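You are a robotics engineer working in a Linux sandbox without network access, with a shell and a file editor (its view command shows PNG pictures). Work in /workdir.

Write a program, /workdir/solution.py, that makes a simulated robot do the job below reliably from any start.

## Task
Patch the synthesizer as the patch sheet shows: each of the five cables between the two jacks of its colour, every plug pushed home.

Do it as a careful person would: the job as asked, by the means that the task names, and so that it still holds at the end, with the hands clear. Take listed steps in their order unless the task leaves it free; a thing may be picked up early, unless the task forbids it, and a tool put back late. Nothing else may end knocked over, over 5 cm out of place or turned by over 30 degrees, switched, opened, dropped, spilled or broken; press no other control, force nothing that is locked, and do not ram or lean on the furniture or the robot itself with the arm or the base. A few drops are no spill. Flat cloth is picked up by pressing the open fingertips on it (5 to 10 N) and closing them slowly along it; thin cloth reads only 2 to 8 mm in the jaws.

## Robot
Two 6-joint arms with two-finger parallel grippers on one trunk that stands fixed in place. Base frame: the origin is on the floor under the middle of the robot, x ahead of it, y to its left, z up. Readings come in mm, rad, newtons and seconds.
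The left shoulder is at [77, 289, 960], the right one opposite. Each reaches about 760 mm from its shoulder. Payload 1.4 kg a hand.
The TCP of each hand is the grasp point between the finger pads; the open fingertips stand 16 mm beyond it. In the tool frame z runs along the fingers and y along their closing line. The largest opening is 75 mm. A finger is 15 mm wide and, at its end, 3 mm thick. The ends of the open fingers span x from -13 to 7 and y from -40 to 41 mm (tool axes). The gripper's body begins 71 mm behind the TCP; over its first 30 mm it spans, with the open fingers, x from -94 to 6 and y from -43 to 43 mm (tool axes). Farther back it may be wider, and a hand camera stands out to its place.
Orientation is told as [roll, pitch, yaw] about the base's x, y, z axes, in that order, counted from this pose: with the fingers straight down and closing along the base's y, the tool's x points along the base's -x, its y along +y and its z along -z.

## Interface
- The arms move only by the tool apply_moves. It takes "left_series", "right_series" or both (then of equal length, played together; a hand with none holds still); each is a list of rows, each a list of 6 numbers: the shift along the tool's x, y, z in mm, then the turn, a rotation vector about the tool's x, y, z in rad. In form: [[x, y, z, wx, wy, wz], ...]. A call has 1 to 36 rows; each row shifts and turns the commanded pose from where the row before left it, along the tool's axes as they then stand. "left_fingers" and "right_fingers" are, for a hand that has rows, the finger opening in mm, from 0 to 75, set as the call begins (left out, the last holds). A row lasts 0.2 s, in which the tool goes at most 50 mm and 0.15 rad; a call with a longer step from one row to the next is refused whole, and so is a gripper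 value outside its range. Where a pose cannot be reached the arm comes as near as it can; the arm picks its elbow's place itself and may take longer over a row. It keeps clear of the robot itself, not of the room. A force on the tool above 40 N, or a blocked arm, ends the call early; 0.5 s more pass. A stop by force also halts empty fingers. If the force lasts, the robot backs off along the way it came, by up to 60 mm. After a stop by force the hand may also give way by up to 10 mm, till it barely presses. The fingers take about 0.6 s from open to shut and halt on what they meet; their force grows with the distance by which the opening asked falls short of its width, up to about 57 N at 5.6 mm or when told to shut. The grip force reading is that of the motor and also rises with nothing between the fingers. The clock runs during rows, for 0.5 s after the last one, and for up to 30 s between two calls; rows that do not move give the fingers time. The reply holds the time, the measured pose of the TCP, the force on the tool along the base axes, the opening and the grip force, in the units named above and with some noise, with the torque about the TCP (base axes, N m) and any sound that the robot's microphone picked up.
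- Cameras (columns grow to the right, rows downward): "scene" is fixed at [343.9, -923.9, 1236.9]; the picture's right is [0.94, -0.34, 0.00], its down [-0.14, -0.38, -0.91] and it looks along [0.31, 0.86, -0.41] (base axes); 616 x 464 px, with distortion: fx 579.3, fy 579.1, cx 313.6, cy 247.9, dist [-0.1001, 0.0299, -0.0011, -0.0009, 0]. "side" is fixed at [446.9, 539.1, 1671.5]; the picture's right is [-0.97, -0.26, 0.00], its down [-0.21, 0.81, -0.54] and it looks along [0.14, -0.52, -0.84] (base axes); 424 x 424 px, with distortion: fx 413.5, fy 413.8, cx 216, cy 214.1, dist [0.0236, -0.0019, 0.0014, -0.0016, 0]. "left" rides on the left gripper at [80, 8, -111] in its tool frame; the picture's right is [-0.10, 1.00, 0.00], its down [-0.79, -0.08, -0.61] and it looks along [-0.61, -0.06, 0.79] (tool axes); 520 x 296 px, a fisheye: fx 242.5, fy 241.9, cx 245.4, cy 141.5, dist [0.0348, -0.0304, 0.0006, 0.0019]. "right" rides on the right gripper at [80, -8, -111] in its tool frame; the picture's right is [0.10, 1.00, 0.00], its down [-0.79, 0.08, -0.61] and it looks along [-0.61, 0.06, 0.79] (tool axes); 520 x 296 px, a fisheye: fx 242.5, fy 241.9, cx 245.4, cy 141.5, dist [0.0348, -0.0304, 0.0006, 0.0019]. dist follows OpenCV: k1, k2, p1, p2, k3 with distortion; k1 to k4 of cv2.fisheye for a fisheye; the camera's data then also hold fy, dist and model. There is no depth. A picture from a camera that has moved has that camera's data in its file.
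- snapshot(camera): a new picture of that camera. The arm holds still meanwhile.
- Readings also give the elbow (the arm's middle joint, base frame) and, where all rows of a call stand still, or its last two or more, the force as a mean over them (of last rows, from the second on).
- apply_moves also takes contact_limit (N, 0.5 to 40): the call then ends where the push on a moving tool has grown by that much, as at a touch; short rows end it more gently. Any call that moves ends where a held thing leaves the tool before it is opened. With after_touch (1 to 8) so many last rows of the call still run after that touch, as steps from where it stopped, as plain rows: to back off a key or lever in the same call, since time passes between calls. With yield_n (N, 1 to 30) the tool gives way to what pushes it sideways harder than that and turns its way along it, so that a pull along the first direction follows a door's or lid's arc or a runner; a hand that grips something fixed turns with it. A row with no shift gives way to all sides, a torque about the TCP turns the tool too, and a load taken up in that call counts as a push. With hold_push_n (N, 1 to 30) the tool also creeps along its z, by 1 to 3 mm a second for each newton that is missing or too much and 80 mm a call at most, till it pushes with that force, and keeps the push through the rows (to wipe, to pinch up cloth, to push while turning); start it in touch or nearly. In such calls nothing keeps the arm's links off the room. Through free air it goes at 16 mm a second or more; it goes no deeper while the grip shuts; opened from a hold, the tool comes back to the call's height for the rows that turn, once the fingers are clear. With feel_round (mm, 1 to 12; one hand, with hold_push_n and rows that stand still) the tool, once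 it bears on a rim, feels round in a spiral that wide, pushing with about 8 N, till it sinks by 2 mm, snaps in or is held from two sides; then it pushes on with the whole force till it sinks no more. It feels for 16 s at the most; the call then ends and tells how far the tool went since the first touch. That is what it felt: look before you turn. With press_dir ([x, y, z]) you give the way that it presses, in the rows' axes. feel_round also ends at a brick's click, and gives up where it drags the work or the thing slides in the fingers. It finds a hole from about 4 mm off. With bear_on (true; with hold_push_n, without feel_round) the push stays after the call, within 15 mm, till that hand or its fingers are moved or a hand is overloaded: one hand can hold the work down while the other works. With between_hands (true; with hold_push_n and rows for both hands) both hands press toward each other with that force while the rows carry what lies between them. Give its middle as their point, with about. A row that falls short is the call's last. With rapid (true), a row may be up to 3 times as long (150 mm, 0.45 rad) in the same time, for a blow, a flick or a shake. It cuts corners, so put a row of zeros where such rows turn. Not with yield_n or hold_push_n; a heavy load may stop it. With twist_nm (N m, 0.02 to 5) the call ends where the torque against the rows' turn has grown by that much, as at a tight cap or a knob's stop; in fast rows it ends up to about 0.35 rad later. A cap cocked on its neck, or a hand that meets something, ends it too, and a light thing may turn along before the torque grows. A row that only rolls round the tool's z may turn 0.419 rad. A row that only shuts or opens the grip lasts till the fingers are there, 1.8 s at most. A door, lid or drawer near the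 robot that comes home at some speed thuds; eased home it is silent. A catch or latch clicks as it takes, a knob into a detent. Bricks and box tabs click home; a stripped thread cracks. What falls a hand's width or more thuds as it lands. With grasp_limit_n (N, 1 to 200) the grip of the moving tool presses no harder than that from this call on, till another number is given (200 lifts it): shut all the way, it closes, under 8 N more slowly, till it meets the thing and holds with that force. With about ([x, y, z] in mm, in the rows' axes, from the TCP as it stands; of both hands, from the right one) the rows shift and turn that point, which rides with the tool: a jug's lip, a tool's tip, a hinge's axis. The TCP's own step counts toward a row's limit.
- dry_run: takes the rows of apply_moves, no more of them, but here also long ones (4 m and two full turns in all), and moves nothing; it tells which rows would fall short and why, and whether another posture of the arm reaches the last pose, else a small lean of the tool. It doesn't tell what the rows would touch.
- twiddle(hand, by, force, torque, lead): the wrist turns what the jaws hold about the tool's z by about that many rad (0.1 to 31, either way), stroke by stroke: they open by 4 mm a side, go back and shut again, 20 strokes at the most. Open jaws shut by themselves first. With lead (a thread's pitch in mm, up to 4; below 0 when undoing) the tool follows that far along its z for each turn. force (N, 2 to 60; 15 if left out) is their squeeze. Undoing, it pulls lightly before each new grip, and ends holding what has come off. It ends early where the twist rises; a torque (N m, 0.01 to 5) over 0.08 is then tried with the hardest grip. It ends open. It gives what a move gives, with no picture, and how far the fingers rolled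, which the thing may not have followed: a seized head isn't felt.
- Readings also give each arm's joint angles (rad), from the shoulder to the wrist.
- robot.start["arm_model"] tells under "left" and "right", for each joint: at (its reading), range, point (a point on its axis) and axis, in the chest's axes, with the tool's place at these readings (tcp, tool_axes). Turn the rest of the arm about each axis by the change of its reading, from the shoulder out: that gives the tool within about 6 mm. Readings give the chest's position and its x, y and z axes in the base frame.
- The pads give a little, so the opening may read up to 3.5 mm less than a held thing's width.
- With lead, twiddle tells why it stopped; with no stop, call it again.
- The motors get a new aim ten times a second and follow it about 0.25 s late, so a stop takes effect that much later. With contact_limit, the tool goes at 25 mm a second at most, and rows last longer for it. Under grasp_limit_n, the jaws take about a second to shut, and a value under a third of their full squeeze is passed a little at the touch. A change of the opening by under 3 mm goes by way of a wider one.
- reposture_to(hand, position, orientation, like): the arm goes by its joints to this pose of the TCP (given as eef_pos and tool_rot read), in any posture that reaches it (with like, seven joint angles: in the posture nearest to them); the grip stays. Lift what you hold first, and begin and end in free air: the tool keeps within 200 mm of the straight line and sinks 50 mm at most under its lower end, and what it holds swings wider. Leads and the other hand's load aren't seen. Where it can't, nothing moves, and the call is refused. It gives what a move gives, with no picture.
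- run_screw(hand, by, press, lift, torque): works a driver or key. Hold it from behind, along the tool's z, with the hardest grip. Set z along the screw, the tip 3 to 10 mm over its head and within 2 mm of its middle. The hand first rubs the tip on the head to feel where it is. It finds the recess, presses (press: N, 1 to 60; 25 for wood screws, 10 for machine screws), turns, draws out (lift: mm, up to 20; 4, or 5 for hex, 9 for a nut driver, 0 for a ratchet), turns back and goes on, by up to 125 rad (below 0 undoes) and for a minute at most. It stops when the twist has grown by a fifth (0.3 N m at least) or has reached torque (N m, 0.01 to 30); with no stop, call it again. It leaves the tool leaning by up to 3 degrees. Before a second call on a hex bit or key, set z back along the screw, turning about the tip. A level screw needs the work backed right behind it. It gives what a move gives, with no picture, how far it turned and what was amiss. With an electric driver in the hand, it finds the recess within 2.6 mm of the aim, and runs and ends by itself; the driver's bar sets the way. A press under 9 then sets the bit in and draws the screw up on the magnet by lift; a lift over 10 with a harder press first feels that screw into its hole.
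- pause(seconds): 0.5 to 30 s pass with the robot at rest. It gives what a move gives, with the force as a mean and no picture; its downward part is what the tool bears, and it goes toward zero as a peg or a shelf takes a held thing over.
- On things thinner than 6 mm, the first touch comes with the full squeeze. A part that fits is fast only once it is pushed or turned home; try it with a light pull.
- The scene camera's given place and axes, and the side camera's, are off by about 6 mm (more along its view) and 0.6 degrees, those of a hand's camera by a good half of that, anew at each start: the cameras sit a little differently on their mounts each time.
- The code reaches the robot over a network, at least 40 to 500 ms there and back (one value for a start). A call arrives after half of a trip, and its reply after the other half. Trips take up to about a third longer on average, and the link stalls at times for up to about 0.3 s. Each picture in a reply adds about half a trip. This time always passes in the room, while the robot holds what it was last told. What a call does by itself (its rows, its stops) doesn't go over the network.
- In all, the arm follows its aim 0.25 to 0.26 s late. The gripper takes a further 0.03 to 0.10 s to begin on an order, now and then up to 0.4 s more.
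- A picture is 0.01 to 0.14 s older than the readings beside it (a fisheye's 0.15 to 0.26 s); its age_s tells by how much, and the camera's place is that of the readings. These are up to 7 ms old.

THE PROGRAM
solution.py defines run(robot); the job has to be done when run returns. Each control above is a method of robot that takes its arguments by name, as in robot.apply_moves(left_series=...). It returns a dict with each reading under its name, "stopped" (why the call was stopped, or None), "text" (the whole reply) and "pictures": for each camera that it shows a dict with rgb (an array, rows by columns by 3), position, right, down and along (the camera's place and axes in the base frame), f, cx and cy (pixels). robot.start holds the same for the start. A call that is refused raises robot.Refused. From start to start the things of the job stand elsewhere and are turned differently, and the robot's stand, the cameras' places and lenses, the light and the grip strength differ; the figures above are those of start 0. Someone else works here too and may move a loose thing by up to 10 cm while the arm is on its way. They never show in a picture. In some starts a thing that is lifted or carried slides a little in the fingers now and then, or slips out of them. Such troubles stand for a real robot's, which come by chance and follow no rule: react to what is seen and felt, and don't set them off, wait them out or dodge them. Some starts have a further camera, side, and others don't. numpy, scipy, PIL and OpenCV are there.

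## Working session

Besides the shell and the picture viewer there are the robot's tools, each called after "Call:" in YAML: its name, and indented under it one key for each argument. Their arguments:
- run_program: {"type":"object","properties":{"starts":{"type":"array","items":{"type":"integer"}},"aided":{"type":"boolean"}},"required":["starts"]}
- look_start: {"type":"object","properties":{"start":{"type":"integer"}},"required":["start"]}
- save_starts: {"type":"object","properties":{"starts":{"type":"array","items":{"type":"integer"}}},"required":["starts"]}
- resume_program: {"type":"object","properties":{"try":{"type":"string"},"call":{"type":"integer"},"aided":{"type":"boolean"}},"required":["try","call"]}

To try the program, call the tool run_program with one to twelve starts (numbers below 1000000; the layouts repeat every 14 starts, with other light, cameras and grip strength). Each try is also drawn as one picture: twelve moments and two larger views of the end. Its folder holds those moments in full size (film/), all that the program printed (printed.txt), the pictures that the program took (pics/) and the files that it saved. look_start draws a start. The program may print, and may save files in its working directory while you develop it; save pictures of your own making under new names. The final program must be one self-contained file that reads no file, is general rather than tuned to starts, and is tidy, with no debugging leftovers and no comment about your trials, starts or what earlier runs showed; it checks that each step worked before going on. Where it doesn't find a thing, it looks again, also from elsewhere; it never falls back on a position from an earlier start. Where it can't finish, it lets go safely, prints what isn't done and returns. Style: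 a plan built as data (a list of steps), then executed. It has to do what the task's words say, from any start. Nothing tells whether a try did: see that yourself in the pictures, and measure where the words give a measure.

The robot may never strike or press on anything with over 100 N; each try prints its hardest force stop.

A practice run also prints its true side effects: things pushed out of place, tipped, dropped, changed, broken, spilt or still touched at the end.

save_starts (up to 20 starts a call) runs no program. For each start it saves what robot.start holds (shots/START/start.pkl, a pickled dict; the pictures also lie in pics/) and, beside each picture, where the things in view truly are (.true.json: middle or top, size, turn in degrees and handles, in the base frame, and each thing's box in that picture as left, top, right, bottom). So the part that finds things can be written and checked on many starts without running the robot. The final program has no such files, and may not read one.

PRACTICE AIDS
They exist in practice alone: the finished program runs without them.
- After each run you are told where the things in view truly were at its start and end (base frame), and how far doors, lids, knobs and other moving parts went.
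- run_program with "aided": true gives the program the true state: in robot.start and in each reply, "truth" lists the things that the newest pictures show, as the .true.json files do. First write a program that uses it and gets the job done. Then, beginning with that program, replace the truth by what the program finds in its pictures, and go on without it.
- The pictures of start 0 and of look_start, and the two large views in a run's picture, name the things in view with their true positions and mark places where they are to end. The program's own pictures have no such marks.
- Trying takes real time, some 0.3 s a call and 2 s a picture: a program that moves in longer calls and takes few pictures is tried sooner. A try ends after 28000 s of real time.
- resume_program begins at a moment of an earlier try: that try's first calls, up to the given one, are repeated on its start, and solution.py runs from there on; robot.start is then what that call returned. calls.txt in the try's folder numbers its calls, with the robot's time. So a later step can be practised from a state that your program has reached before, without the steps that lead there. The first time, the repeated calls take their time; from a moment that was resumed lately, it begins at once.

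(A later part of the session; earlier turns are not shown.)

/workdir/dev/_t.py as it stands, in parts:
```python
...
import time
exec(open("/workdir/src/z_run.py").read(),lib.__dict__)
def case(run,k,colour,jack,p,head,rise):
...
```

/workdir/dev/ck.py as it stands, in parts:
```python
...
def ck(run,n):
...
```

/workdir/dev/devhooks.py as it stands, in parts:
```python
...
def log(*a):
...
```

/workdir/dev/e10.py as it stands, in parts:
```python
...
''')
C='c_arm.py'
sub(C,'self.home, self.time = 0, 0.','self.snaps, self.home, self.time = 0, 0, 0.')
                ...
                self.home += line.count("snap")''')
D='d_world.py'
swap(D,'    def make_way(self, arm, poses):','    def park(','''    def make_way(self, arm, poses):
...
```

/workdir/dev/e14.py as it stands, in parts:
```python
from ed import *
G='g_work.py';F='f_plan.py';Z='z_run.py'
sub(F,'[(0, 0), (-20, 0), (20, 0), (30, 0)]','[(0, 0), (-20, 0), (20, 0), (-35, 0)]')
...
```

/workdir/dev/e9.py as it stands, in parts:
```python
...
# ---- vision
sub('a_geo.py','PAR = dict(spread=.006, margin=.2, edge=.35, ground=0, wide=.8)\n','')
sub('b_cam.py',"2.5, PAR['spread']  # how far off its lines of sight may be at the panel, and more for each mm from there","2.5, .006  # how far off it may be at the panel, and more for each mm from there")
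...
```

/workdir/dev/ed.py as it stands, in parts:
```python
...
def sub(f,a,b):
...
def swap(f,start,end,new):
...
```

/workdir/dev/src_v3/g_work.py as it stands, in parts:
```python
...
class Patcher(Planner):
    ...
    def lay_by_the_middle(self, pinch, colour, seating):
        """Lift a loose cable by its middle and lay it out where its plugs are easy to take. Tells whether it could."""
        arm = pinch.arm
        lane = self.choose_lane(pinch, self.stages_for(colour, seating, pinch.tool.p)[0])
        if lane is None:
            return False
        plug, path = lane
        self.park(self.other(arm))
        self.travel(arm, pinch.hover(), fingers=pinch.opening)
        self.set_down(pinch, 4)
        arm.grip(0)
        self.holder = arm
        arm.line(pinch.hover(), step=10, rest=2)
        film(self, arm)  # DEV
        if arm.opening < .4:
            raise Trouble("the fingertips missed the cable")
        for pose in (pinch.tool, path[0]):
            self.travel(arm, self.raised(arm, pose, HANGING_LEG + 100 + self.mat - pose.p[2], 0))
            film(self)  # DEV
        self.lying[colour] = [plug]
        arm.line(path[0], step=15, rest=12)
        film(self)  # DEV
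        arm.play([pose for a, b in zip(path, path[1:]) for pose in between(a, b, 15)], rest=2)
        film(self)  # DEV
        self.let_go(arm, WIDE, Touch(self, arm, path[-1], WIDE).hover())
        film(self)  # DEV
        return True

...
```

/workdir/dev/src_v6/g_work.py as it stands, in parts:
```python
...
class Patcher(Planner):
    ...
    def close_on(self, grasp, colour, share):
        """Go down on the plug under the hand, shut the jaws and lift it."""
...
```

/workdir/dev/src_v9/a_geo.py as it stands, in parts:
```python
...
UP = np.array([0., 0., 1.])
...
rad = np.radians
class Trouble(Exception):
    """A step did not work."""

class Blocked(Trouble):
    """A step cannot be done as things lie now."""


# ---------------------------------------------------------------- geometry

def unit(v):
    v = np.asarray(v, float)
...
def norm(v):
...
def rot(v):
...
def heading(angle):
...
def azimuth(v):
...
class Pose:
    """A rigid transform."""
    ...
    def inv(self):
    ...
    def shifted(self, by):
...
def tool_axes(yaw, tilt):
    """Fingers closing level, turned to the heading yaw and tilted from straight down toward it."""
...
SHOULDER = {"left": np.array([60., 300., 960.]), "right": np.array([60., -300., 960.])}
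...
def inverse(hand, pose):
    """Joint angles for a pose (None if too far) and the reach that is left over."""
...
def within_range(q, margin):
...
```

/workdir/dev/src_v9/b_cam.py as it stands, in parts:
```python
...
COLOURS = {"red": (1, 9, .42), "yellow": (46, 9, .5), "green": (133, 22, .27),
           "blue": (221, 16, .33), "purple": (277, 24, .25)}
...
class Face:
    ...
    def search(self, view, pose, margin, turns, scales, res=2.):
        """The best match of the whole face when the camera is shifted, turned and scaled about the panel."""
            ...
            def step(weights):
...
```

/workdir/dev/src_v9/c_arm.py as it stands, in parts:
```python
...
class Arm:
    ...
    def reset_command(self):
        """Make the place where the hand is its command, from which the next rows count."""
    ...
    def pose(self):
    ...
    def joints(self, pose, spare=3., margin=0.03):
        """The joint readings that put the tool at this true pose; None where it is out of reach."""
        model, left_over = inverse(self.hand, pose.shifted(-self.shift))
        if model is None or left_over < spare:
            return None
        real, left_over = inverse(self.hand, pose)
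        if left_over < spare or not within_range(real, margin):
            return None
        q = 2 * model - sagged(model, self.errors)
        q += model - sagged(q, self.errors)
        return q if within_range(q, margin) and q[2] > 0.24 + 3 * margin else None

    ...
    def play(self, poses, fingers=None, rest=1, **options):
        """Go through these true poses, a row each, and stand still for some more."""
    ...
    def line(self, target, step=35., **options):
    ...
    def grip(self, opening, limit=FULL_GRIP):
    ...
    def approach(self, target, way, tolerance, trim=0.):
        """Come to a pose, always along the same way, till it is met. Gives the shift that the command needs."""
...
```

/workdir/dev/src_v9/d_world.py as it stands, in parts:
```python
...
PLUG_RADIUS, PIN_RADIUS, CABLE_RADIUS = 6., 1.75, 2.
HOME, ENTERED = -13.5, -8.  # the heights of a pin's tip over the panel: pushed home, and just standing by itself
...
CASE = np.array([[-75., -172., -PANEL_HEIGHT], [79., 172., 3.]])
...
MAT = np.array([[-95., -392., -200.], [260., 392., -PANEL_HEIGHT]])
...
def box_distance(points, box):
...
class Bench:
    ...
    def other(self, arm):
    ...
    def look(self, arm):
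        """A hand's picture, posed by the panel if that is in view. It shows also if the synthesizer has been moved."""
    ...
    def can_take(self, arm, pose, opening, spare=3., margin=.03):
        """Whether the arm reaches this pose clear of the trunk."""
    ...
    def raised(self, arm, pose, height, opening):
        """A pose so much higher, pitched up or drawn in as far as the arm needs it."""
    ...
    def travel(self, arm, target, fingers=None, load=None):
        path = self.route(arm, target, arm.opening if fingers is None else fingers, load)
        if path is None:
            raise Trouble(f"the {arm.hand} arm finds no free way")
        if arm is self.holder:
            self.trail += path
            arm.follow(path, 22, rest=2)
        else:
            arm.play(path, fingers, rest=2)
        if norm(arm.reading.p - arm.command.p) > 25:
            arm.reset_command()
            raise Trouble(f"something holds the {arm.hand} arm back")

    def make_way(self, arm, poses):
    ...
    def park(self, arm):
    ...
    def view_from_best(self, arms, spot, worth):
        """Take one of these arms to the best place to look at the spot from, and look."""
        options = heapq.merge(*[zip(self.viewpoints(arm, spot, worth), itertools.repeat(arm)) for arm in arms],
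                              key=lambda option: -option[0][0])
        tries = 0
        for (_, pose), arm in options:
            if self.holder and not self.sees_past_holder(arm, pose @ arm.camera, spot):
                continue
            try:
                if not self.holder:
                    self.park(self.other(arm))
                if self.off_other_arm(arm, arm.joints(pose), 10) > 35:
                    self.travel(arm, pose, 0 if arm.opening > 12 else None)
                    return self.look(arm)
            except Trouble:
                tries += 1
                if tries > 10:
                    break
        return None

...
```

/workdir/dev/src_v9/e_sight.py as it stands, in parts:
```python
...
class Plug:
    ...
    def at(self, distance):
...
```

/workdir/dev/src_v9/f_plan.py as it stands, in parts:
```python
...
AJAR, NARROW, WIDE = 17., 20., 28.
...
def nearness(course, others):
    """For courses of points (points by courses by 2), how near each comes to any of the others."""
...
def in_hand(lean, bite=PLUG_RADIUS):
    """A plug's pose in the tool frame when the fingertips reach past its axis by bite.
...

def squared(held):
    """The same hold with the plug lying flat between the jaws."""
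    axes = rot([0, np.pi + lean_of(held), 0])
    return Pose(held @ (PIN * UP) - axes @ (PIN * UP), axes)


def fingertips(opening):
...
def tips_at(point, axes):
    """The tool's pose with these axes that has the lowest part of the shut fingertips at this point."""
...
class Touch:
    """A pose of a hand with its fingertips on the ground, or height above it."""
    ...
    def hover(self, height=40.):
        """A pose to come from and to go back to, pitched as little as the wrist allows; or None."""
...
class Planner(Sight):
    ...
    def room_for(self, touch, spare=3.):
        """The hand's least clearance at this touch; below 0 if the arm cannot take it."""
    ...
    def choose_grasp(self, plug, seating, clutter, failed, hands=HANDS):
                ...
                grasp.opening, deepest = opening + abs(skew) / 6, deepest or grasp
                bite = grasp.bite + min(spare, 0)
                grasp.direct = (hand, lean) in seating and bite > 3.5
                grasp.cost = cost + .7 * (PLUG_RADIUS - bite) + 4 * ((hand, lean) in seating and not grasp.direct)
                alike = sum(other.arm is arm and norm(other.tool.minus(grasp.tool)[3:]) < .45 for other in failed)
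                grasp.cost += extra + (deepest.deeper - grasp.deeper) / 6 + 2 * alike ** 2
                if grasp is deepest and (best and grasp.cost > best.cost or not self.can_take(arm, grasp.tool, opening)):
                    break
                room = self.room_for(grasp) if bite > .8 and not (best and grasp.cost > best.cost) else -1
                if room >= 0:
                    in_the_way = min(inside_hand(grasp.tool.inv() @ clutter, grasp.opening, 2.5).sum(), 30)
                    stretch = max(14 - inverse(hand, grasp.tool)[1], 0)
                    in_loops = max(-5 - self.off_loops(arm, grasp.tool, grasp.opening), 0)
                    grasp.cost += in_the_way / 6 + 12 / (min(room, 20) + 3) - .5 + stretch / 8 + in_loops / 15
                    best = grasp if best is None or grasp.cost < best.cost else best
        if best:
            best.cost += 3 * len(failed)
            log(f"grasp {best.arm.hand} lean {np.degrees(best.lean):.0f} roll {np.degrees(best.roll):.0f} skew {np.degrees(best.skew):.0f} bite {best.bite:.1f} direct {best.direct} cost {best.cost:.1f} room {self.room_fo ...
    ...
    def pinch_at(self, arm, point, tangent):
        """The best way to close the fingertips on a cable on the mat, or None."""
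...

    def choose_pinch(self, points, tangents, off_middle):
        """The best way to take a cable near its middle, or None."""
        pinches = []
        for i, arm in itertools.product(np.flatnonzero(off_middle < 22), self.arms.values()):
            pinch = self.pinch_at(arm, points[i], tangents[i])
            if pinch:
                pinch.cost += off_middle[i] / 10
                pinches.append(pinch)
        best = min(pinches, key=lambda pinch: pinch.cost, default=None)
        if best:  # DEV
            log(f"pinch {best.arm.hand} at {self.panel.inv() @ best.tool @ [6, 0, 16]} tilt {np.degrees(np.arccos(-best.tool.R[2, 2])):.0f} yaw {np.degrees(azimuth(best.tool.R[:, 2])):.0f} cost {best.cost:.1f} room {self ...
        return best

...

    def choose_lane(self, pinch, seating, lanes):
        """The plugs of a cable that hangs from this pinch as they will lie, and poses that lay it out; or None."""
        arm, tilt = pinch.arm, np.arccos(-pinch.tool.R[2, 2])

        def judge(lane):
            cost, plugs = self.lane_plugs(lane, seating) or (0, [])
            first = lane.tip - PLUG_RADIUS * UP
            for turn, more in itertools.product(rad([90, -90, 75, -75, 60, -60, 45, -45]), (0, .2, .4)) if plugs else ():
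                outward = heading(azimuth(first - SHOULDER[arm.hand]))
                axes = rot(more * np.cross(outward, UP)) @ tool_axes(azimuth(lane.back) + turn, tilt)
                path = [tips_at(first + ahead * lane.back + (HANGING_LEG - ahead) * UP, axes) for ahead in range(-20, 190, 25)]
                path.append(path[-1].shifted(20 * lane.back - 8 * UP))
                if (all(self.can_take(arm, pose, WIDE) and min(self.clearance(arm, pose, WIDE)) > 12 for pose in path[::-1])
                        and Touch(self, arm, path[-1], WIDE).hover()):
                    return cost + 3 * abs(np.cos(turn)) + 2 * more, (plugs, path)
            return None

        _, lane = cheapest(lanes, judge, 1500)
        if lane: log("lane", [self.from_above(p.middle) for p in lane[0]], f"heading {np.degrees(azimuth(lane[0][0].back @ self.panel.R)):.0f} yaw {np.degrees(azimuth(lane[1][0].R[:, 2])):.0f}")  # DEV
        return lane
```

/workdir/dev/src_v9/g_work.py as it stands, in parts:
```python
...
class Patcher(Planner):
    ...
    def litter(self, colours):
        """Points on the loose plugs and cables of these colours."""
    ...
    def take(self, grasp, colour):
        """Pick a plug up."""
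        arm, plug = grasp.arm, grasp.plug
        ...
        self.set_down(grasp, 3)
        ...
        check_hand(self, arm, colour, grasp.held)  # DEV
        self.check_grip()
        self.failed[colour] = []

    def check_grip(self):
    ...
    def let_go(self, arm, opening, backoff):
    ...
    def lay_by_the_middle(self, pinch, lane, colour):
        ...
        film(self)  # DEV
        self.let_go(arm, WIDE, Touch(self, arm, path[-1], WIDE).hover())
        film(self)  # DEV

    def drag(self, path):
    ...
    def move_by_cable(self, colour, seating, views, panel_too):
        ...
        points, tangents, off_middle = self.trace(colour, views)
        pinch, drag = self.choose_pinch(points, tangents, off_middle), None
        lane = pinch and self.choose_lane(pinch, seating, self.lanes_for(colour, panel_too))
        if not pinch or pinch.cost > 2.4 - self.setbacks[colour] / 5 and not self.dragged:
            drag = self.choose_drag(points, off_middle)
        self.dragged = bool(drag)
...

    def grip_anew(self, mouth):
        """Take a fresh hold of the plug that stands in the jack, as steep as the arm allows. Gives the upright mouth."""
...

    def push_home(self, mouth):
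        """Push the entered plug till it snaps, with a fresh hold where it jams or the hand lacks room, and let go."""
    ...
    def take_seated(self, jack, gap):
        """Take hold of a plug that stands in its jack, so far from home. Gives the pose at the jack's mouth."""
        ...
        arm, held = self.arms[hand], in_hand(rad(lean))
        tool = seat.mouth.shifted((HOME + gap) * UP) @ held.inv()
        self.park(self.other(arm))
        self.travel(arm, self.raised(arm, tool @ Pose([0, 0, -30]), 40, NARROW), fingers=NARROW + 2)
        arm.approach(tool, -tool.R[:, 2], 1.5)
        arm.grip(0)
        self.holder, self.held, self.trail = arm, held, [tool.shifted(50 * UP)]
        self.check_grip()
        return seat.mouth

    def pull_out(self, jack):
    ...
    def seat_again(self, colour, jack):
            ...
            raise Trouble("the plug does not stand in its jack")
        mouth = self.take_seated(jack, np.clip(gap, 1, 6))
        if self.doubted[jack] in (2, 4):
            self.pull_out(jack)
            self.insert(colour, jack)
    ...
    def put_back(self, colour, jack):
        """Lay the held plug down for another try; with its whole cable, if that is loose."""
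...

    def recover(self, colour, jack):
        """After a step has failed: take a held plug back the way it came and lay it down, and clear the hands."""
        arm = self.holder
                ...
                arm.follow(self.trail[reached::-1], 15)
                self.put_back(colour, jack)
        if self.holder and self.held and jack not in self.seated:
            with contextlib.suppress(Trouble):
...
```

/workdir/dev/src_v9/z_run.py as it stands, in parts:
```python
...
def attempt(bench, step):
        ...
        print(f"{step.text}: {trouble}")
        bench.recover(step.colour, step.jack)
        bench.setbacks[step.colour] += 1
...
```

```bash
cd /workdir; cat > dev/t4.py <<'E'
import re,glob,numpy as np
for f in sorted(glob.glob('runs/027_*/log.txt')):
    out=[]
    for l in open(f):
        m=re.search(r'(left|right) t=([\d.]+) rows=(\d+) at=\[(.*?)\] err=\[(.*?)\] F=\[(.*?)\] w=([\d.]+)',l)
        if not m: continue
        rows=int(m[3]); w=float(m[7]); err=np.array(m[5].split(),float); F=np.array(m[6].split(),float); at=np.array(m[4].split(),float)
        if rows>=6 and (7<w<14 or .35<w<4) and at[2]>850:
            out.append((np.linalg.norm(err),np.linalg.norm(F),float(m[2]),err,F))
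    if not out: continue
    e=np.array([o[0] for o in out]); F=np.array([o[1] for o in out])
    print(f,len(out),'err pct',np.percentile(e,[50,90,97,100]).round(1),'F',np.percentile(F,[50,90,97,100]).round(1))
    for o in sorted(out,key=lambda o:-o[0])[:3]: print('    ',o[2],o[3],o[4])
E
python dev/t4.py
```

```text
runs/027_start2003/log.txt 18 err pct [2.5 3.6 4.  4.3] F [1.8 2.9 3.5 4. ]
     534.7 [-3.   0.5 -3. ] [-1.  -0.4 -0.3]
     503.8 [-1.7  1.5 -3. ] [ 0.  -0.4  1.5]
     640.2 [ 0.  -0.  -3.5] [-0.3 -0.2 -0.8]
runs/027_start2004/log.txt 28 err pct [  2.8   5.8  40.3 182.6] F [1.6 2.7 3.  3.3]
     967.4 [  48.  -125.2  124. ] [1.7 0.3 1.1]
     794.7 [-2.1 -0.8 -6.5] [ 0.8 -0.7  0.3]
     791.3 [-2.  -1.1 -6.1] [2.4 0.  2.2]
runs/027_start2005/log.txt 17 err pct [2.7 3.9 5.1 5.7] F [1.8 2.7 2.9 3. ]
     733.9 [ 1.3 -4.5 -3.2] [ 1.9  0.3 -2.3]
     2115.6 [ 1.4 -3.3  2.6] [-0.2 -0.3  0.7]
     1080.8 [-1.5 -2.5  1.9] [-2.2 -1.2  0.6]
runs/027_start2007/log.txt 38 err pct [  3.2  76.8 106.  230.9] F [ 1.8  5.9 11.3 28.2]
     1154.7 [  9.3 148.6 176.5] [-2.1 -1.2 -0.1]
     2262.3 [-92.3 -10.2  52.6] [-2.  -0.8  0.3]
     1162.7 [-67.7 -12.2  73.2] [-0.8 -0.8  0. ]
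runs/027_start2008/log.txt 21 err pct [ 3.2  4.4 41.5 97.2] F [1.8 3.  3.3 3.7]
     510.3 [-89.8 -21.2  30.6] [-1.1 -0.8 -0.3]
     513.0 [-0.9 -1.7  4. ] [-0.6 -0.3 -0.5]
     622.7 [-1.5 -2.3 -3.4] [-1.4 -0.8  0.8]
runs/027_start2009/log.txt 18 err pct [ 3.3  4.5  8.4 11.9] F [2.2 3.6 4.3 4.6]
     282.9 [-3.  11.1 -3. ] [ 2.9  1.7 -2. ]
     1340.3 [ 1.1 -3.6  3.5] [-0.9 -1.   0.4]
     219.0 [ 0.6 -1.7  3.8] [-2.6  2.3 -0.1]
runs/027_start2010/log.txt 42 err pct [  2.3   3.9  13.6 105.1] F [1.7 2.8 3.8 4.6]
     1668.1 [-64.9  62.5  54.1] [-2.9  0.9 -0.2]
     1567.9 [-11.7  10.5   3.6] [-0.2  0.2  1.3]
     1494.7 [-0.5  4.7  2. ] [-0.6  1.4 -1. ]
runs/027_start2012/log.txt 38 err pct [3.2 6.8 8.4 8.7] F [2.  3.  3.7 3.8]
     1862.4 [ 4.8 -2.1 -7. ] [1.7 1.5 1.1]
     1925.1 [-4.4  4.2 -5.8] [-1.   1.2  0.4]
     1924.0 [-4.2  4.4 -5.4] [ 0.6  2.3 -0.1]
runs/027_start2014/log.txt 36 err pct [ 1.9  6.5 46.  65.7] F [1.4 2.6 3.3 3.4]
     666.4 [-1.1 -1.6 65.7] [1.3 0.6 0.4]
     1425.2 [-7.7  8.9 45.9] [ 0.  -0.9  1.1]
     357.0 [-12.9 -11.5   9.6] [-0.8 -1.1  0.1]
runs/027_start2015/log.txt 27 err pct [ 2.5  4.2 17.3 61.5] F [1.5 2.7 2.8 2.9]
     1244.7 [-50.1  23.2  27. ] [-0.8  2.5  0.1]
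     1174.5 [ 1.4  4.3 -1.6] [-1.9  1.9  0.4]
     1132.9 [ 2.2  1.8 -3.8] [-1.5  1.2 -0.5]
runs/027_start2024/log.txt 46 err pct [  3.    4.4  11.3 140.7] F [1.4 2.6 3.2 3.5]
     1892.5 [-88.1  87.5  66.1] [-1.6 -1.7 -0.3]
     1752.6 [-12.3   7.8  -0.8] [-1.  -0.2 -0.6]
     1895.4 [-2.4  0.8 -4.5] [-2.7  0.3  0.8]
runs/027_start2028/log.txt 44 err pct [  2.8   5.7  80.4 143.4] F [1.8 3.1 3.5 3.9]
     1416.6 [-26.9 -75.7 118.8] [1.3 0.5 0.3]
     1424.7 [   0.7  -37.8 -104.1] [ 2.5  0.2 -0.4]
     1448.7 [-5.4 -3.  -0.8] [-2.5  0.4 -0.1]
```

```bash
cd /workdir/dev; cat > _e.py <<'E'
from ed import *
sub('a_geo.py','''class Blocked(Trouble):
    """A step cannot be done as things lie now."""
''','''class Blocked(Trouble):
    """A step cannot be done as things lie now."""


class Snagged(Trouble):
    """A carried cable is caught."""
''')
sub('c_arm.py','''        model, left_over = inverse(self.hand, pose.shifted(-self.shift))
        if model is None or left_over < spare:
            return None
        real, left_over = inverse(self.hand, pose)
        if left_over < spare or not within_range(real, margin):
            return None
''','''        model, reach = inverse(self.hand, pose.shifted(-self.shift))
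        if model is None or reach < spare:
            return None
        real, real_reach = inverse(self.hand, pose)
        unsteady = .3 * max(real_reach - reach - 3, 0)  # near full stretch, the more so the more the two differ
        if min(real_reach, reach - unsteady) < spare or not within_range(real, margin):
            return None
''')
sub('d_world.py','''        if norm(arm.reading.p - arm.command.p) > 25:
            arm.reset_command()
            raise Trouble(f"something holds the {arm.hand} arm back")
''','''        if norm(arm.reading.p - arm.command.p) > (16 if norm(arm.force) > 6 else 25):
            arm.reset_command()
            raise Snagged(f"something holds the {arm.hand} arm back")
''')
sub('d_world.py','''                    self.travel(arm, pose, 0 if arm.opening > 12 else None)
                    return self.look(arm)
''','''                    self.travel(arm, pose)
                    if arm.opening > 12:
                        arm.play([], fingers=0, rest=3)
                    return self.look(arm)
''')
# grasps
sub('f_plan.py','''                room = self.room_for(grasp) if bite > .8 and not (best and grasp.cost > best.cost) else -1
''','''                holds = bite > .8 + abs(skew) / 24
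                room = self.room_for(grasp) if holds and not (best and grasp.cost > best.cost) else -1
''')
sub('f_plan.py','''def squared(held):''','''def bite_of(held):
    return (squared(held).inv() @ fingertips(0))[:, 0].max()


def squared(held):''')
swap('f_plan.py','    def choose_pinch(','    def choose_lane(','''    def choose_pinch(self, points, tangents, off_middle, others):
        """The best way to take a cable near its middle and clear of the others, or None."""
        pinches, apart = [], nearness(points[None, :, :2], others[:, :2])
        for i, arm in itertools.product(np.flatnonzero((off_middle < 22) & (apart > 24)), self.arms.values()):
            pinch = self.pinch_at(arm, points[i], tangents[i])
            if pinch:
                pinch.cost += off_middle[i] / 10 + max(35 - apart[i], 0) / 20
                pinches.append(pinch)
        best = min(pinches, key=lambda pinch: pinch.cost, default=None)
        if best:  # DEV
            log(f"pinch {best.arm.hand} at {self.panel.inv() @ best.tool @ [6, 0, 16]} tilt {np.degrees(np.arccos(-best.tool.R[2, 2])):.0f} yaw {np.degrees(azimuth(best.tool.R[:, 2])):.0f} cost {best.cost:.1f} room {self.room_for(best):.0f}")  # DEV
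        return best

    def hooks(self, arm, point):
        """A few ways to set the shut fingertips down at this point, the plainest first."""
        outward = azimuth(point - SHOULDER[arm.hand])
        ways = itertools.product(rad([0, -15, 15, -30, 30, -38, 38]), rad([*range(15, 51, 7), *range(54, 64, 3)]),
                                 rad(range(-80, 81, 20)))
        hooks = (tool_axes(outward + turn, tilt) @ rot([0, 0, roll])
                 for turn, tilt, roll in sorted(ways, key=lambda way: abs(way[0]) + way[1] + abs(way[2])))
        hooks = (axes for axes in hooks if self.room_for(Touch(self, arm, tips_at(point, axes), 0), 4) >= 0)
        return list(itertools.islice(hooks, 8))

    def choose_drag(self, points, off_middle, others):
        """Touches along which a fingertip, set down inside the bend of a cable, draws it nearer; or None."""
        options, hooks = [], {}
        for i, arm, turn, length in itertools.product(np.flatnonzero(off_middle < 40), self.arms.values(),
                                                      rad(np.arange(-75, 76, 15)), (55, 70, 85, 100, 130)):
            shoulder, inward = SHOULDER[arm.hand], points[norm(points - points[i]) < 50].mean(0) - points[i]
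            way = heading(azimuth(shoulder - points[i]) + turn)
            start, end = (np.r_[(points[i] + ahead * way)[:2], self.mat] for ahead in (-14, length))
            course = np.linspace(start, end, 8)
            room = box_distance(self.panel.inv() @ course, CASE).min()
            if (norm(points - start).min() > 11 and unit(inward) @ way < -.3 and room > 45
                    and box_distance((self.table.inv() @ end)[:2], MAT[:, :2]) < -30 and norm(start - shoulder) < 755
                    and nearness(course[:, None, :2], others[:, :2])[0] > 42):
                cost = off_middle[i] / 15 + norm(start - shoulder) / 30 + norm(end - shoulder) / 20 + 150 / room
                options.append((cost + length / 60, (i, arm, turn), start, end))
        for _, key, start, end in sorted(options, key=lambda option: option[0]):
            arm = key[1]
            if key not in hooks and len(hooks) < 40:
                hooks[key] = self.hooks(arm, start)
            pitch = np.cross(UP, heading(azimuth(start - SHOULDER[arm.hand])))
            for axes, upright in itertools.product(hooks.get(key, ()), (.3, 0, .5)):
                path = [Touch(self, arm, tips_at(start + share * (end - start), rot(share * upright * pitch) @ axes), 0)
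                        for share in np.linspace(0, 1, 16)]
                if all(self.room_for(touch) >= 0 for touch in path):
                    log(f"drag {arm.hand} from {self.panel.inv() @ start} to {self.panel.inv() @ end} tilt {np.degrees(np.arccos(-axes[2, 2])):.0f} roll {np.degrees(np.arcsin(axes[2, 1])):.0f} upright {upright} of {len(hooks)}")  # DEV
                    return path
        return None

''')
sub('g_work.py','''        pinch, drag = self.choose_pinch(points, tangents, off_middle), None
''','''        others = self.litter(set(COLOURS) - {colour})
        pinch, drag = self.choose_pinch(points, tangents, off_middle, others), None
''')
sub('g_work.py','self.choose_drag(points, off_middle)','self.choose_drag(points, off_middle, others)')
sub('g_work.py','''        self.let_go(arm, WIDE, Touch(self, arm, path[-1], WIDE).hover())
''','''        self.let_go(arm, WIDE, Touch(self, arm, path[-1], WIDE).hover())
        arm.line(self.raised(arm, arm.aim, 60, WIDE), step=15)
''')
swap('g_work.py','    def grip_anew(','    def push_home(','''    def close_on(self, arm, plug, held):
        """Shut the open hand on a plug that stands in a jack; once more and deeper if the jaws miss it."""
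        for deeper in (0, 6):
            self.held = held @ Pose([-deeper, 0, 0])
            tool = plug @ self.held.inv()
            if deeper:
                arm.grip(NARROW + 4)
                arm.line(tool @ Pose([0, 0, -10 - deeper]), step=6)
            arm.line(tool, step=4, rest=2)
            arm.line(tool.shifted(.7 * (tool.p - arm.pose.p)), rest=2)
            arm.grip(0)
            log("regrip", deeper, arm.pose @ self.held.p - plug.p, arm.opening)  # DEV
            if arm.opening > 7:
                break
        self.holder = arm
        self.check_grip()

    def grip_anew(self, mouth):
        """Take a fresh hold of the plug in the jack, as steep as the arm allows. Gives the upright mouth."""
        arm, tip = self.holder, self.holder.pose @ self.held.p
        upright = Pose(mouth.p, rot([0, 0, azimuth(mouth.R[:, 0])]))
        plug = Pose([*tip[:2], max(tip[2], mouth.p[2] + ENTERED - 2)], upright.R)
        bite, aside = round(np.clip(bite_of(self.held), PLUG_RADIUS, 12), 1), [0, self.held.p[1], 0]
        for held in (in_hand(rad(lean), bite).shifted(aside) for lean in (65, 70, 75, 80)):
            if all(self.can_take(arm, plug.shifted(h * UP) @ held.inv(), NARROW, 5, .08) for h in (0, HOME - ENTERED)):
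                arm.line(arm.pose, rest=2)
                arm.grip(16)
                self.close_on(arm, plug, held)
                return upright
        return mouth

''')
sub('g_work.py','''        tool = seat.mouth.shifted((HOME + gap) * UP) @ held.inv()
        self.park(self.other(arm))
        self.travel(arm, self.raised(arm, tool @ Pose([0, 0, -30]), 40, NARROW), fingers=NARROW + 2)
        arm.approach(tool, -tool.R[:, 2], 1.5)
        arm.grip(0)
        self.holder, self.held, self.trail = arm, held, [tool.shifted(50 * UP)]
        self.check_grip()
        return seat.mouth
''','''        plug = seat.mouth.shifted((HOME + gap) * UP)
        tool = plug @ held.inv()
        self.park(self.other(arm))
        self.travel(arm, self.raised(arm, tool @ Pose([0, 0, -30]), 40, NARROW), fingers=NARROW + 2)
        arm.line(tool @ Pose([0, 0, -14]), step=15)
        self.holder, self.trail = arm, [tool.shifted(50 * UP)]
        self.close_on(arm, plug, held)
        return seat.mouth
''')
sub('g_work.py','''        self.holder = arm
        self.check_grip()

    def grip_anew''','''        self.check_grip()

    def grip_anew''')
sub('g_work.py','''        mouth = self.take_seated(jack, np.clip(gap, 1, 6))
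        if self.doubted[jack] in (2, 4):
''','''        mouth = self.take_seated(jack, np.clip(gap, 1, 10))
        if self.doubted[jack] + (jack not in self.suspects) in (2, 4):
''')
sub('g_work.py','''    def recover(self, colour, jack):
        """After a step has failed: take a held plug back the way it came and lay it down, and clear the hands."""''','''    def recover(self, colour, jack, snagged):
        """After a step has failed: take a held plug back the way it came and lay it down, and clear the hands."""''')
sub('g_work.py','''                self.put_back(colour, jack)
        if self.holder''','''                if not snagged:
                    self.put_back(colour, jack)
        if self.holder''')
sub('z_run.py','bench.recover(step.colour, step.jack)','bench.recover(step.colour, step.jack, isinstance(trouble, Snagged))')
E
python _e.py; cd ..; python dev/build.py dev; cat dev/show.py | head -30; cat dev/lib.py | head -20
cat > dev/t5.py <<'E'
from ck import *
import time
for lean in (60,70,80):
    h=in_hand(rad(lean)); print(lib.bite_of(h), lib.bite_of(h@Pose([-6,0,0])), lib.bite_of(in_hand(rad(lean),9.)))
for run in sorted(glob.glob('/workdir/runs/027_*')):
    name=os.path.basename(run)
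    n=min(int(p.split('_')[-1][:-4]) for p in glob.glob(f'{run}/ck_*'))
    b,_=ck(name,n)
    pts=b.strewn['purple']; ends=[p.middle for p in b.lying['purple']]
    fe=lib.cdist(pts,ends).min(1); off=max(fe.max(),150)-fe
    others=b.litter(set(lib.COLOURS)-{'purple'})
    print(name,int(name[-4:])%14,'apex',b.panel.inv()@pts[fe.argmax()],'shift',b.arms['left'].shift,b.arms['right'].shift)
    t=time.time(); d=b.choose_drag(pts,off,others); print('   ',bool(d),round(time.time()-t,1))
E
cd dev; python t5.py
```

```text
from lib import *
import os
def lastrun(st=None):
    return sorted(glob.glob('/workdir/runs/*'+(f'_start{st}' if st is not None else '')),key=os.path.getmtime)[-1]
def load(run,n):
    d=pickle.load(open(f'{run}/v/{n:03d}.pkl','rb'))
    v=View(d['name'],dict(rgb=d['rgb'],position=d['given'][0],right=d['given'][1][:,0],down=d['given'][1][:,1],along=d['given'][1][:,2],f=d['f'][0],fy=d['f'][1],cx=d['c'][0],cy=d['c'][1],dist=d['k'][:5],model='fisheye' if d['fisheye'] else 'radial'))
    v.pose=Pose(*d['pose']);v.clear=np.unpackbits(d['clear'])[:v.clear.size].reshape(v.clear.shape);v.d=d
    return v
def pic(v,n=''):
    im=v.rgb[...,::-1].copy()
    if v.fisheye: im=im[::-1,::-1].copy()
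    cv2.putText(im,f'{n} {v.name}',(3,14),0,.5,(0,255,255));return im
if __name__=='__main__':
    run=sys.argv[1] if sys.argv[1].startswith('/') else (lastrun() if sys.argv[1]=='-' else sorted(glob.glob('/workdir/runs/'+sys.argv[1]+'*'))[-1])
    mont([pic(load(run,int(n)),n) for n in sys.argv[4:]],int(sys.argv[2]),float(sys.argv[3]))
import glob,pickle,time,sys,json
for _f in sorted(glob.glob('/workdir/src/[a-y]_*.py')): exec(compile(open(_f).read(),_f,'exec'))
from mont import mont
np.set_printoptions(precision=2,suppress=True,linewidth=170)
def toolpose(s,h): return Pose(s[h+'_eef_pos'],Rotation.from_euler('xyz',s[h+'_tool_rot']).as_matrix()@DOWN_POSE)
6.000000000000002 12.000000000000005 9.0
6.0000000000000036 12.0 9.0
6.0 11.999999999999998 9.0
027_start2003 1 apex [184.9 106.3 -49.5] shift [14.2  5.4 -4.3] [ 5.  -7.2 -0.4]
   drag left from [183.4  91.2 -51.5] to [143.3 181.7 -51.5] tilt 50 roll 29 upright 0 of 1
    True 0.3
027_start2004 2 apex [183.1 103.9 -49.5] shift [21.3  4.6 -5.2] [2.  6.5 0.1]
   drag left from [181.5  90.9 -51.5] to [140.9 181.2 -51.5] tilt 54 roll 31 upright 0.3 of 1
    True 0.3
027_start2005 3 apex [179.5 104.7 -49.5] shift [-16.2   0.5  -0.9] [-20.8   4.2   3.1]
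   drag left from [185.4  92.  -51.5] to [143.9 181.9 -51.5] tilt 60 roll 34 upright 0.3 of 1
    True 0.3
027_start2007 5 apex [191.6 106.  -49.5] shift [14.1  2.8 -4.9] [ 3.1  6.5 -0.7]
   drag left from [183.7  91.6 -51.5] to [143.8 182.2 -51.5] tilt 50 roll 29 upright 0 of 1
    True 0.3
027_start2008 6 apex [179.6 103.4 -49.5] shift [ 7.  -1.9 -2.1] [-3.7  1.5  1. ]
   drag left from [176.8  88.7 -51.5] to [142.2 181.5 -51.5] tilt 57 roll 33 upright 0.3 of 1
    True 0.2
027_start2009 7 apex [191.5 105.8 -49.5] shift [ 1.8 -0.1 -2. ] [-2.2  1.9  0.5]
   drag left from [184.   92.2 -51.5] to [143.3 182.4 -51.5] tilt 54 roll 31 upright 0.3 of 1
    True 0.3
027_start2010 8 apex [182.1 107.3 -49.5] shift [13.6  2.2 -2.4] [ 4.2  9.3 -1.2]
    False 1.3
027_start2012 10 apex [177.2 104.7 -49.5] shift [14.2  7.7 -4.5] [ 7.5  6.3 -3.2]
   drag left from [184.3  92.6 -51.5] to [149.3 152.1 -51.5] tilt 54 roll 0 upright 0.3 of 1
    True 0.3
027_start2014 12 apex [182.4 105.9 -49.5] shift [-9.9 -1.1  0.1] [13.  -1.9 -1.5]
   drag left from [180.6  92.  -51.5] to [199.2 234.8 -51.5] tilt 22 roll 0 upright 0 of 1
    True 0.2
027_start2015 13 apex [177.7 105.8 -49.5] shift [-14.2   3.6   0.6] [-0.6 -0.5  1.3]
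   drag left from [183.5  93.  -51.5] to [142.7 183.3 -51.5] tilt 57 roll 33 upright 0.3 of 1
    True 0.3
027_start2024 8 apex [191.2 107.3 -49.5] shift [13.4  1.8 -3. ] [ 4.5  8.7 -1. ]
    False 1.1
027_start2028 12 apex [191.5 106.1 -49.5] shift [-10.5  -0.1   1.8] [12.4 -2.4 -2.6]
   drag left from [177.8  92.  -51.5] to [197.1 234.7 -51.5] tilt 15 roll 0 upright 0 of 1
    True 0.1
```

```bash
cd /workdir; python dev/lint.py 2>&1 | grep -v "unused local" | tail -8; python dev/brief.py 027_start2028 | tail -42 | cut -c1-200
```

```text
sig? norm 46
sig? dump 3102
sig? inv 1227
sig? add 2821
sig? norm 42
sig? inv 551
sig? inv 551
long lines 98
1648s p111 TROUBLE no loose purple plug is in sight
1648s p111 == purple IN6
1648s p111 TROUBLE no loose purple plug is in sight
1648s p111 == red OUT2
1648s p111 TROUBLE no loose red plug is in sight
1648s p111 == red OUT2
1648s p111 TROUBLE no loose red plug is in sight
1648s p111 == red OUT2
1648s p111 TROUBLE no loose red plug is in sight
1648s p111 == red OUT2
1648s p111 TROUBLE no loose red plug is in sight
1648s p111 == red OUT2
1648s p111 TROUBLE no loose red plug is in sight
1648s p111 == purple IN6
1648s p111 TROUBLE no loose purple plug is in sight
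1648s p111 == purple IN6
1648s p111 TROUBLE no loose purple plug is in sight
1648s p111 == red OUT2
1648s p111 TROUBLE no loose red plug is in sight
1648s p111 == red OUT2
1648s p111 TROUBLE no loose red plug is in sight
1648s p111 == red OUT2
1648s p111 TROUBLE no loose red plug is in sight
1648s p111 == red OUT2
1648s p111 TROUBLE no loose red plug is in sight
1648s p111 == red OUT2
1648s p111 TROUBLE no loose red plug is in sight
1648s p111 == red OUT2
1648s p111 TROUBLE no loose red plug is in sight
1648s p111 == red OUT2
1648s p111 TROUBLE no loose red plug is in sight
1648s p111 == red OUT2
1648s p111 TROUBLE no loose red plug is in sight
1648s p111 == red OUT2
1648s p111 TROUBLE no loose red plug is in sight
1648s p111 == red OUT2
1648s p111 TROUBLE no loose red plug is in sight
1648s p111 == red OUT2
1648s p111 TROUBLE no loose red plug is in sight
1648s p111 == look at all plugs
1648s p111 REVIEWED [] {(IN, 0): 3.0, (IN, 3): 3.0, (IN, 4): 3.0, (OUT, 0): 3.0, (OUT, 3): 3.0, (OUT, 4): 3.0}
1648s p111 cpu 2896.250707107
```

```bash
cd /workdir; python dev/brief.py 027_start2028 | awk '!s[$0]++' | cut -c1-220 | head -70; tail -3 runs/027_start2028/calls.txt | cut -c1-300; ls runs/027_start2028 | head -30
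```

```text
64s p13 DRIFT (float64(5.0602201873637735), float64(2.700239784165092)) 39
96s p18 ========= the purple cable out from behind the synthesizer
96s p18 == green OUT5
215s p25 == blue IN5
324s p31 == blue OUT4
409s p37 == green IN4
542s p44 regrip [-1.3 1. -0.1]
555s p44 == purple IN6
585s p47 haul right at [-47.7 -312.7 -27.2] heading -45 rise 60 roll 0 lean 70 room 58 other [1.7 -263.3] cost 10.7
651s p48 == purple IN6
778s p55 == purple OUT3
879s p65 TROUBLE the plugs body is not in the jaws (they read 0.1 mm)
884s p65 == purple OUT3
989s p74 TROUBLE the plugs body is not in the jaws (they read 0.0 mm)
994s p74 == purple OUT3
1040s p78 TROUBLE the plugs body is not in the jaws (they read 0.0 mm)
1049s p78 == purple OUT3
1139s p86 haul right at [-47.7 -312.7 -27.2] heading -45 rise 60 roll 0 lean 60 room 64 other [1.7 -263.3] cost 10.7
1139s p86  TEXT [heard: pop]
1172s p86 == purple IN6
1191s p89 stage right at [-63. -264. -45.5] heading -30 rise 0 roll 0 lean 110 room 42 cost 10.2
1209s p90 TROUBLE the right arm finds no free way
1211s p90 haul right at [-47.7 -312.7 -27.2] heading -45 rise 60 roll 0 lean 75 room 54 other [1.7 -263.3] cost 10.7
1247s p90 == purple IN6
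1401s p99 TROUBLE the plug sits too badly in the hand
1430s p99 haul right at [-47.7 -312.7 -27.2] heading -45 rise 60 roll 0 lean 73 room 55 other [1.7 -263.3] cost 10.7
1462s p99 == yellow OUT1
1547s p105 == yellow IN1
1635s p111 regrip [-1.7 -1.5 -1. ]
1648s p111 == purple IN6
1648s p111 TROUBLE no loose purple plug is in sight
1648s p111 == red OUT2
1648s p111 TROUBLE no loose red plug is in sight
1648s p111 == look at all plugs
1648s p111 REVIEWED [] {(IN, 0): 3.0, (IN, 3): 3.0, (IN, 4): 3.0, (OUT, 0): 3.0, (OUT, 3): 3.0, (OUT, 4): 3.0}
1648s p111 cpu 2896.250707107
ck_117.pkl
ck_170.pkl
ck_211.pkl
ck_284.pkl
ck_316.pkl
ck_372.pkl
ck_413.pkl
ck_455.pkl
ck_474.pkl
ck_526.pkl
ck_557.pkl
ck_60.pkl
ck_641.pkl
ck_685.pkl
ck_749.pkl
log.txt
pics
printed.txt
solution.py
vtail: cannot open 'runs/027_start2028/calls.txt' for reading: No such file or directory
```

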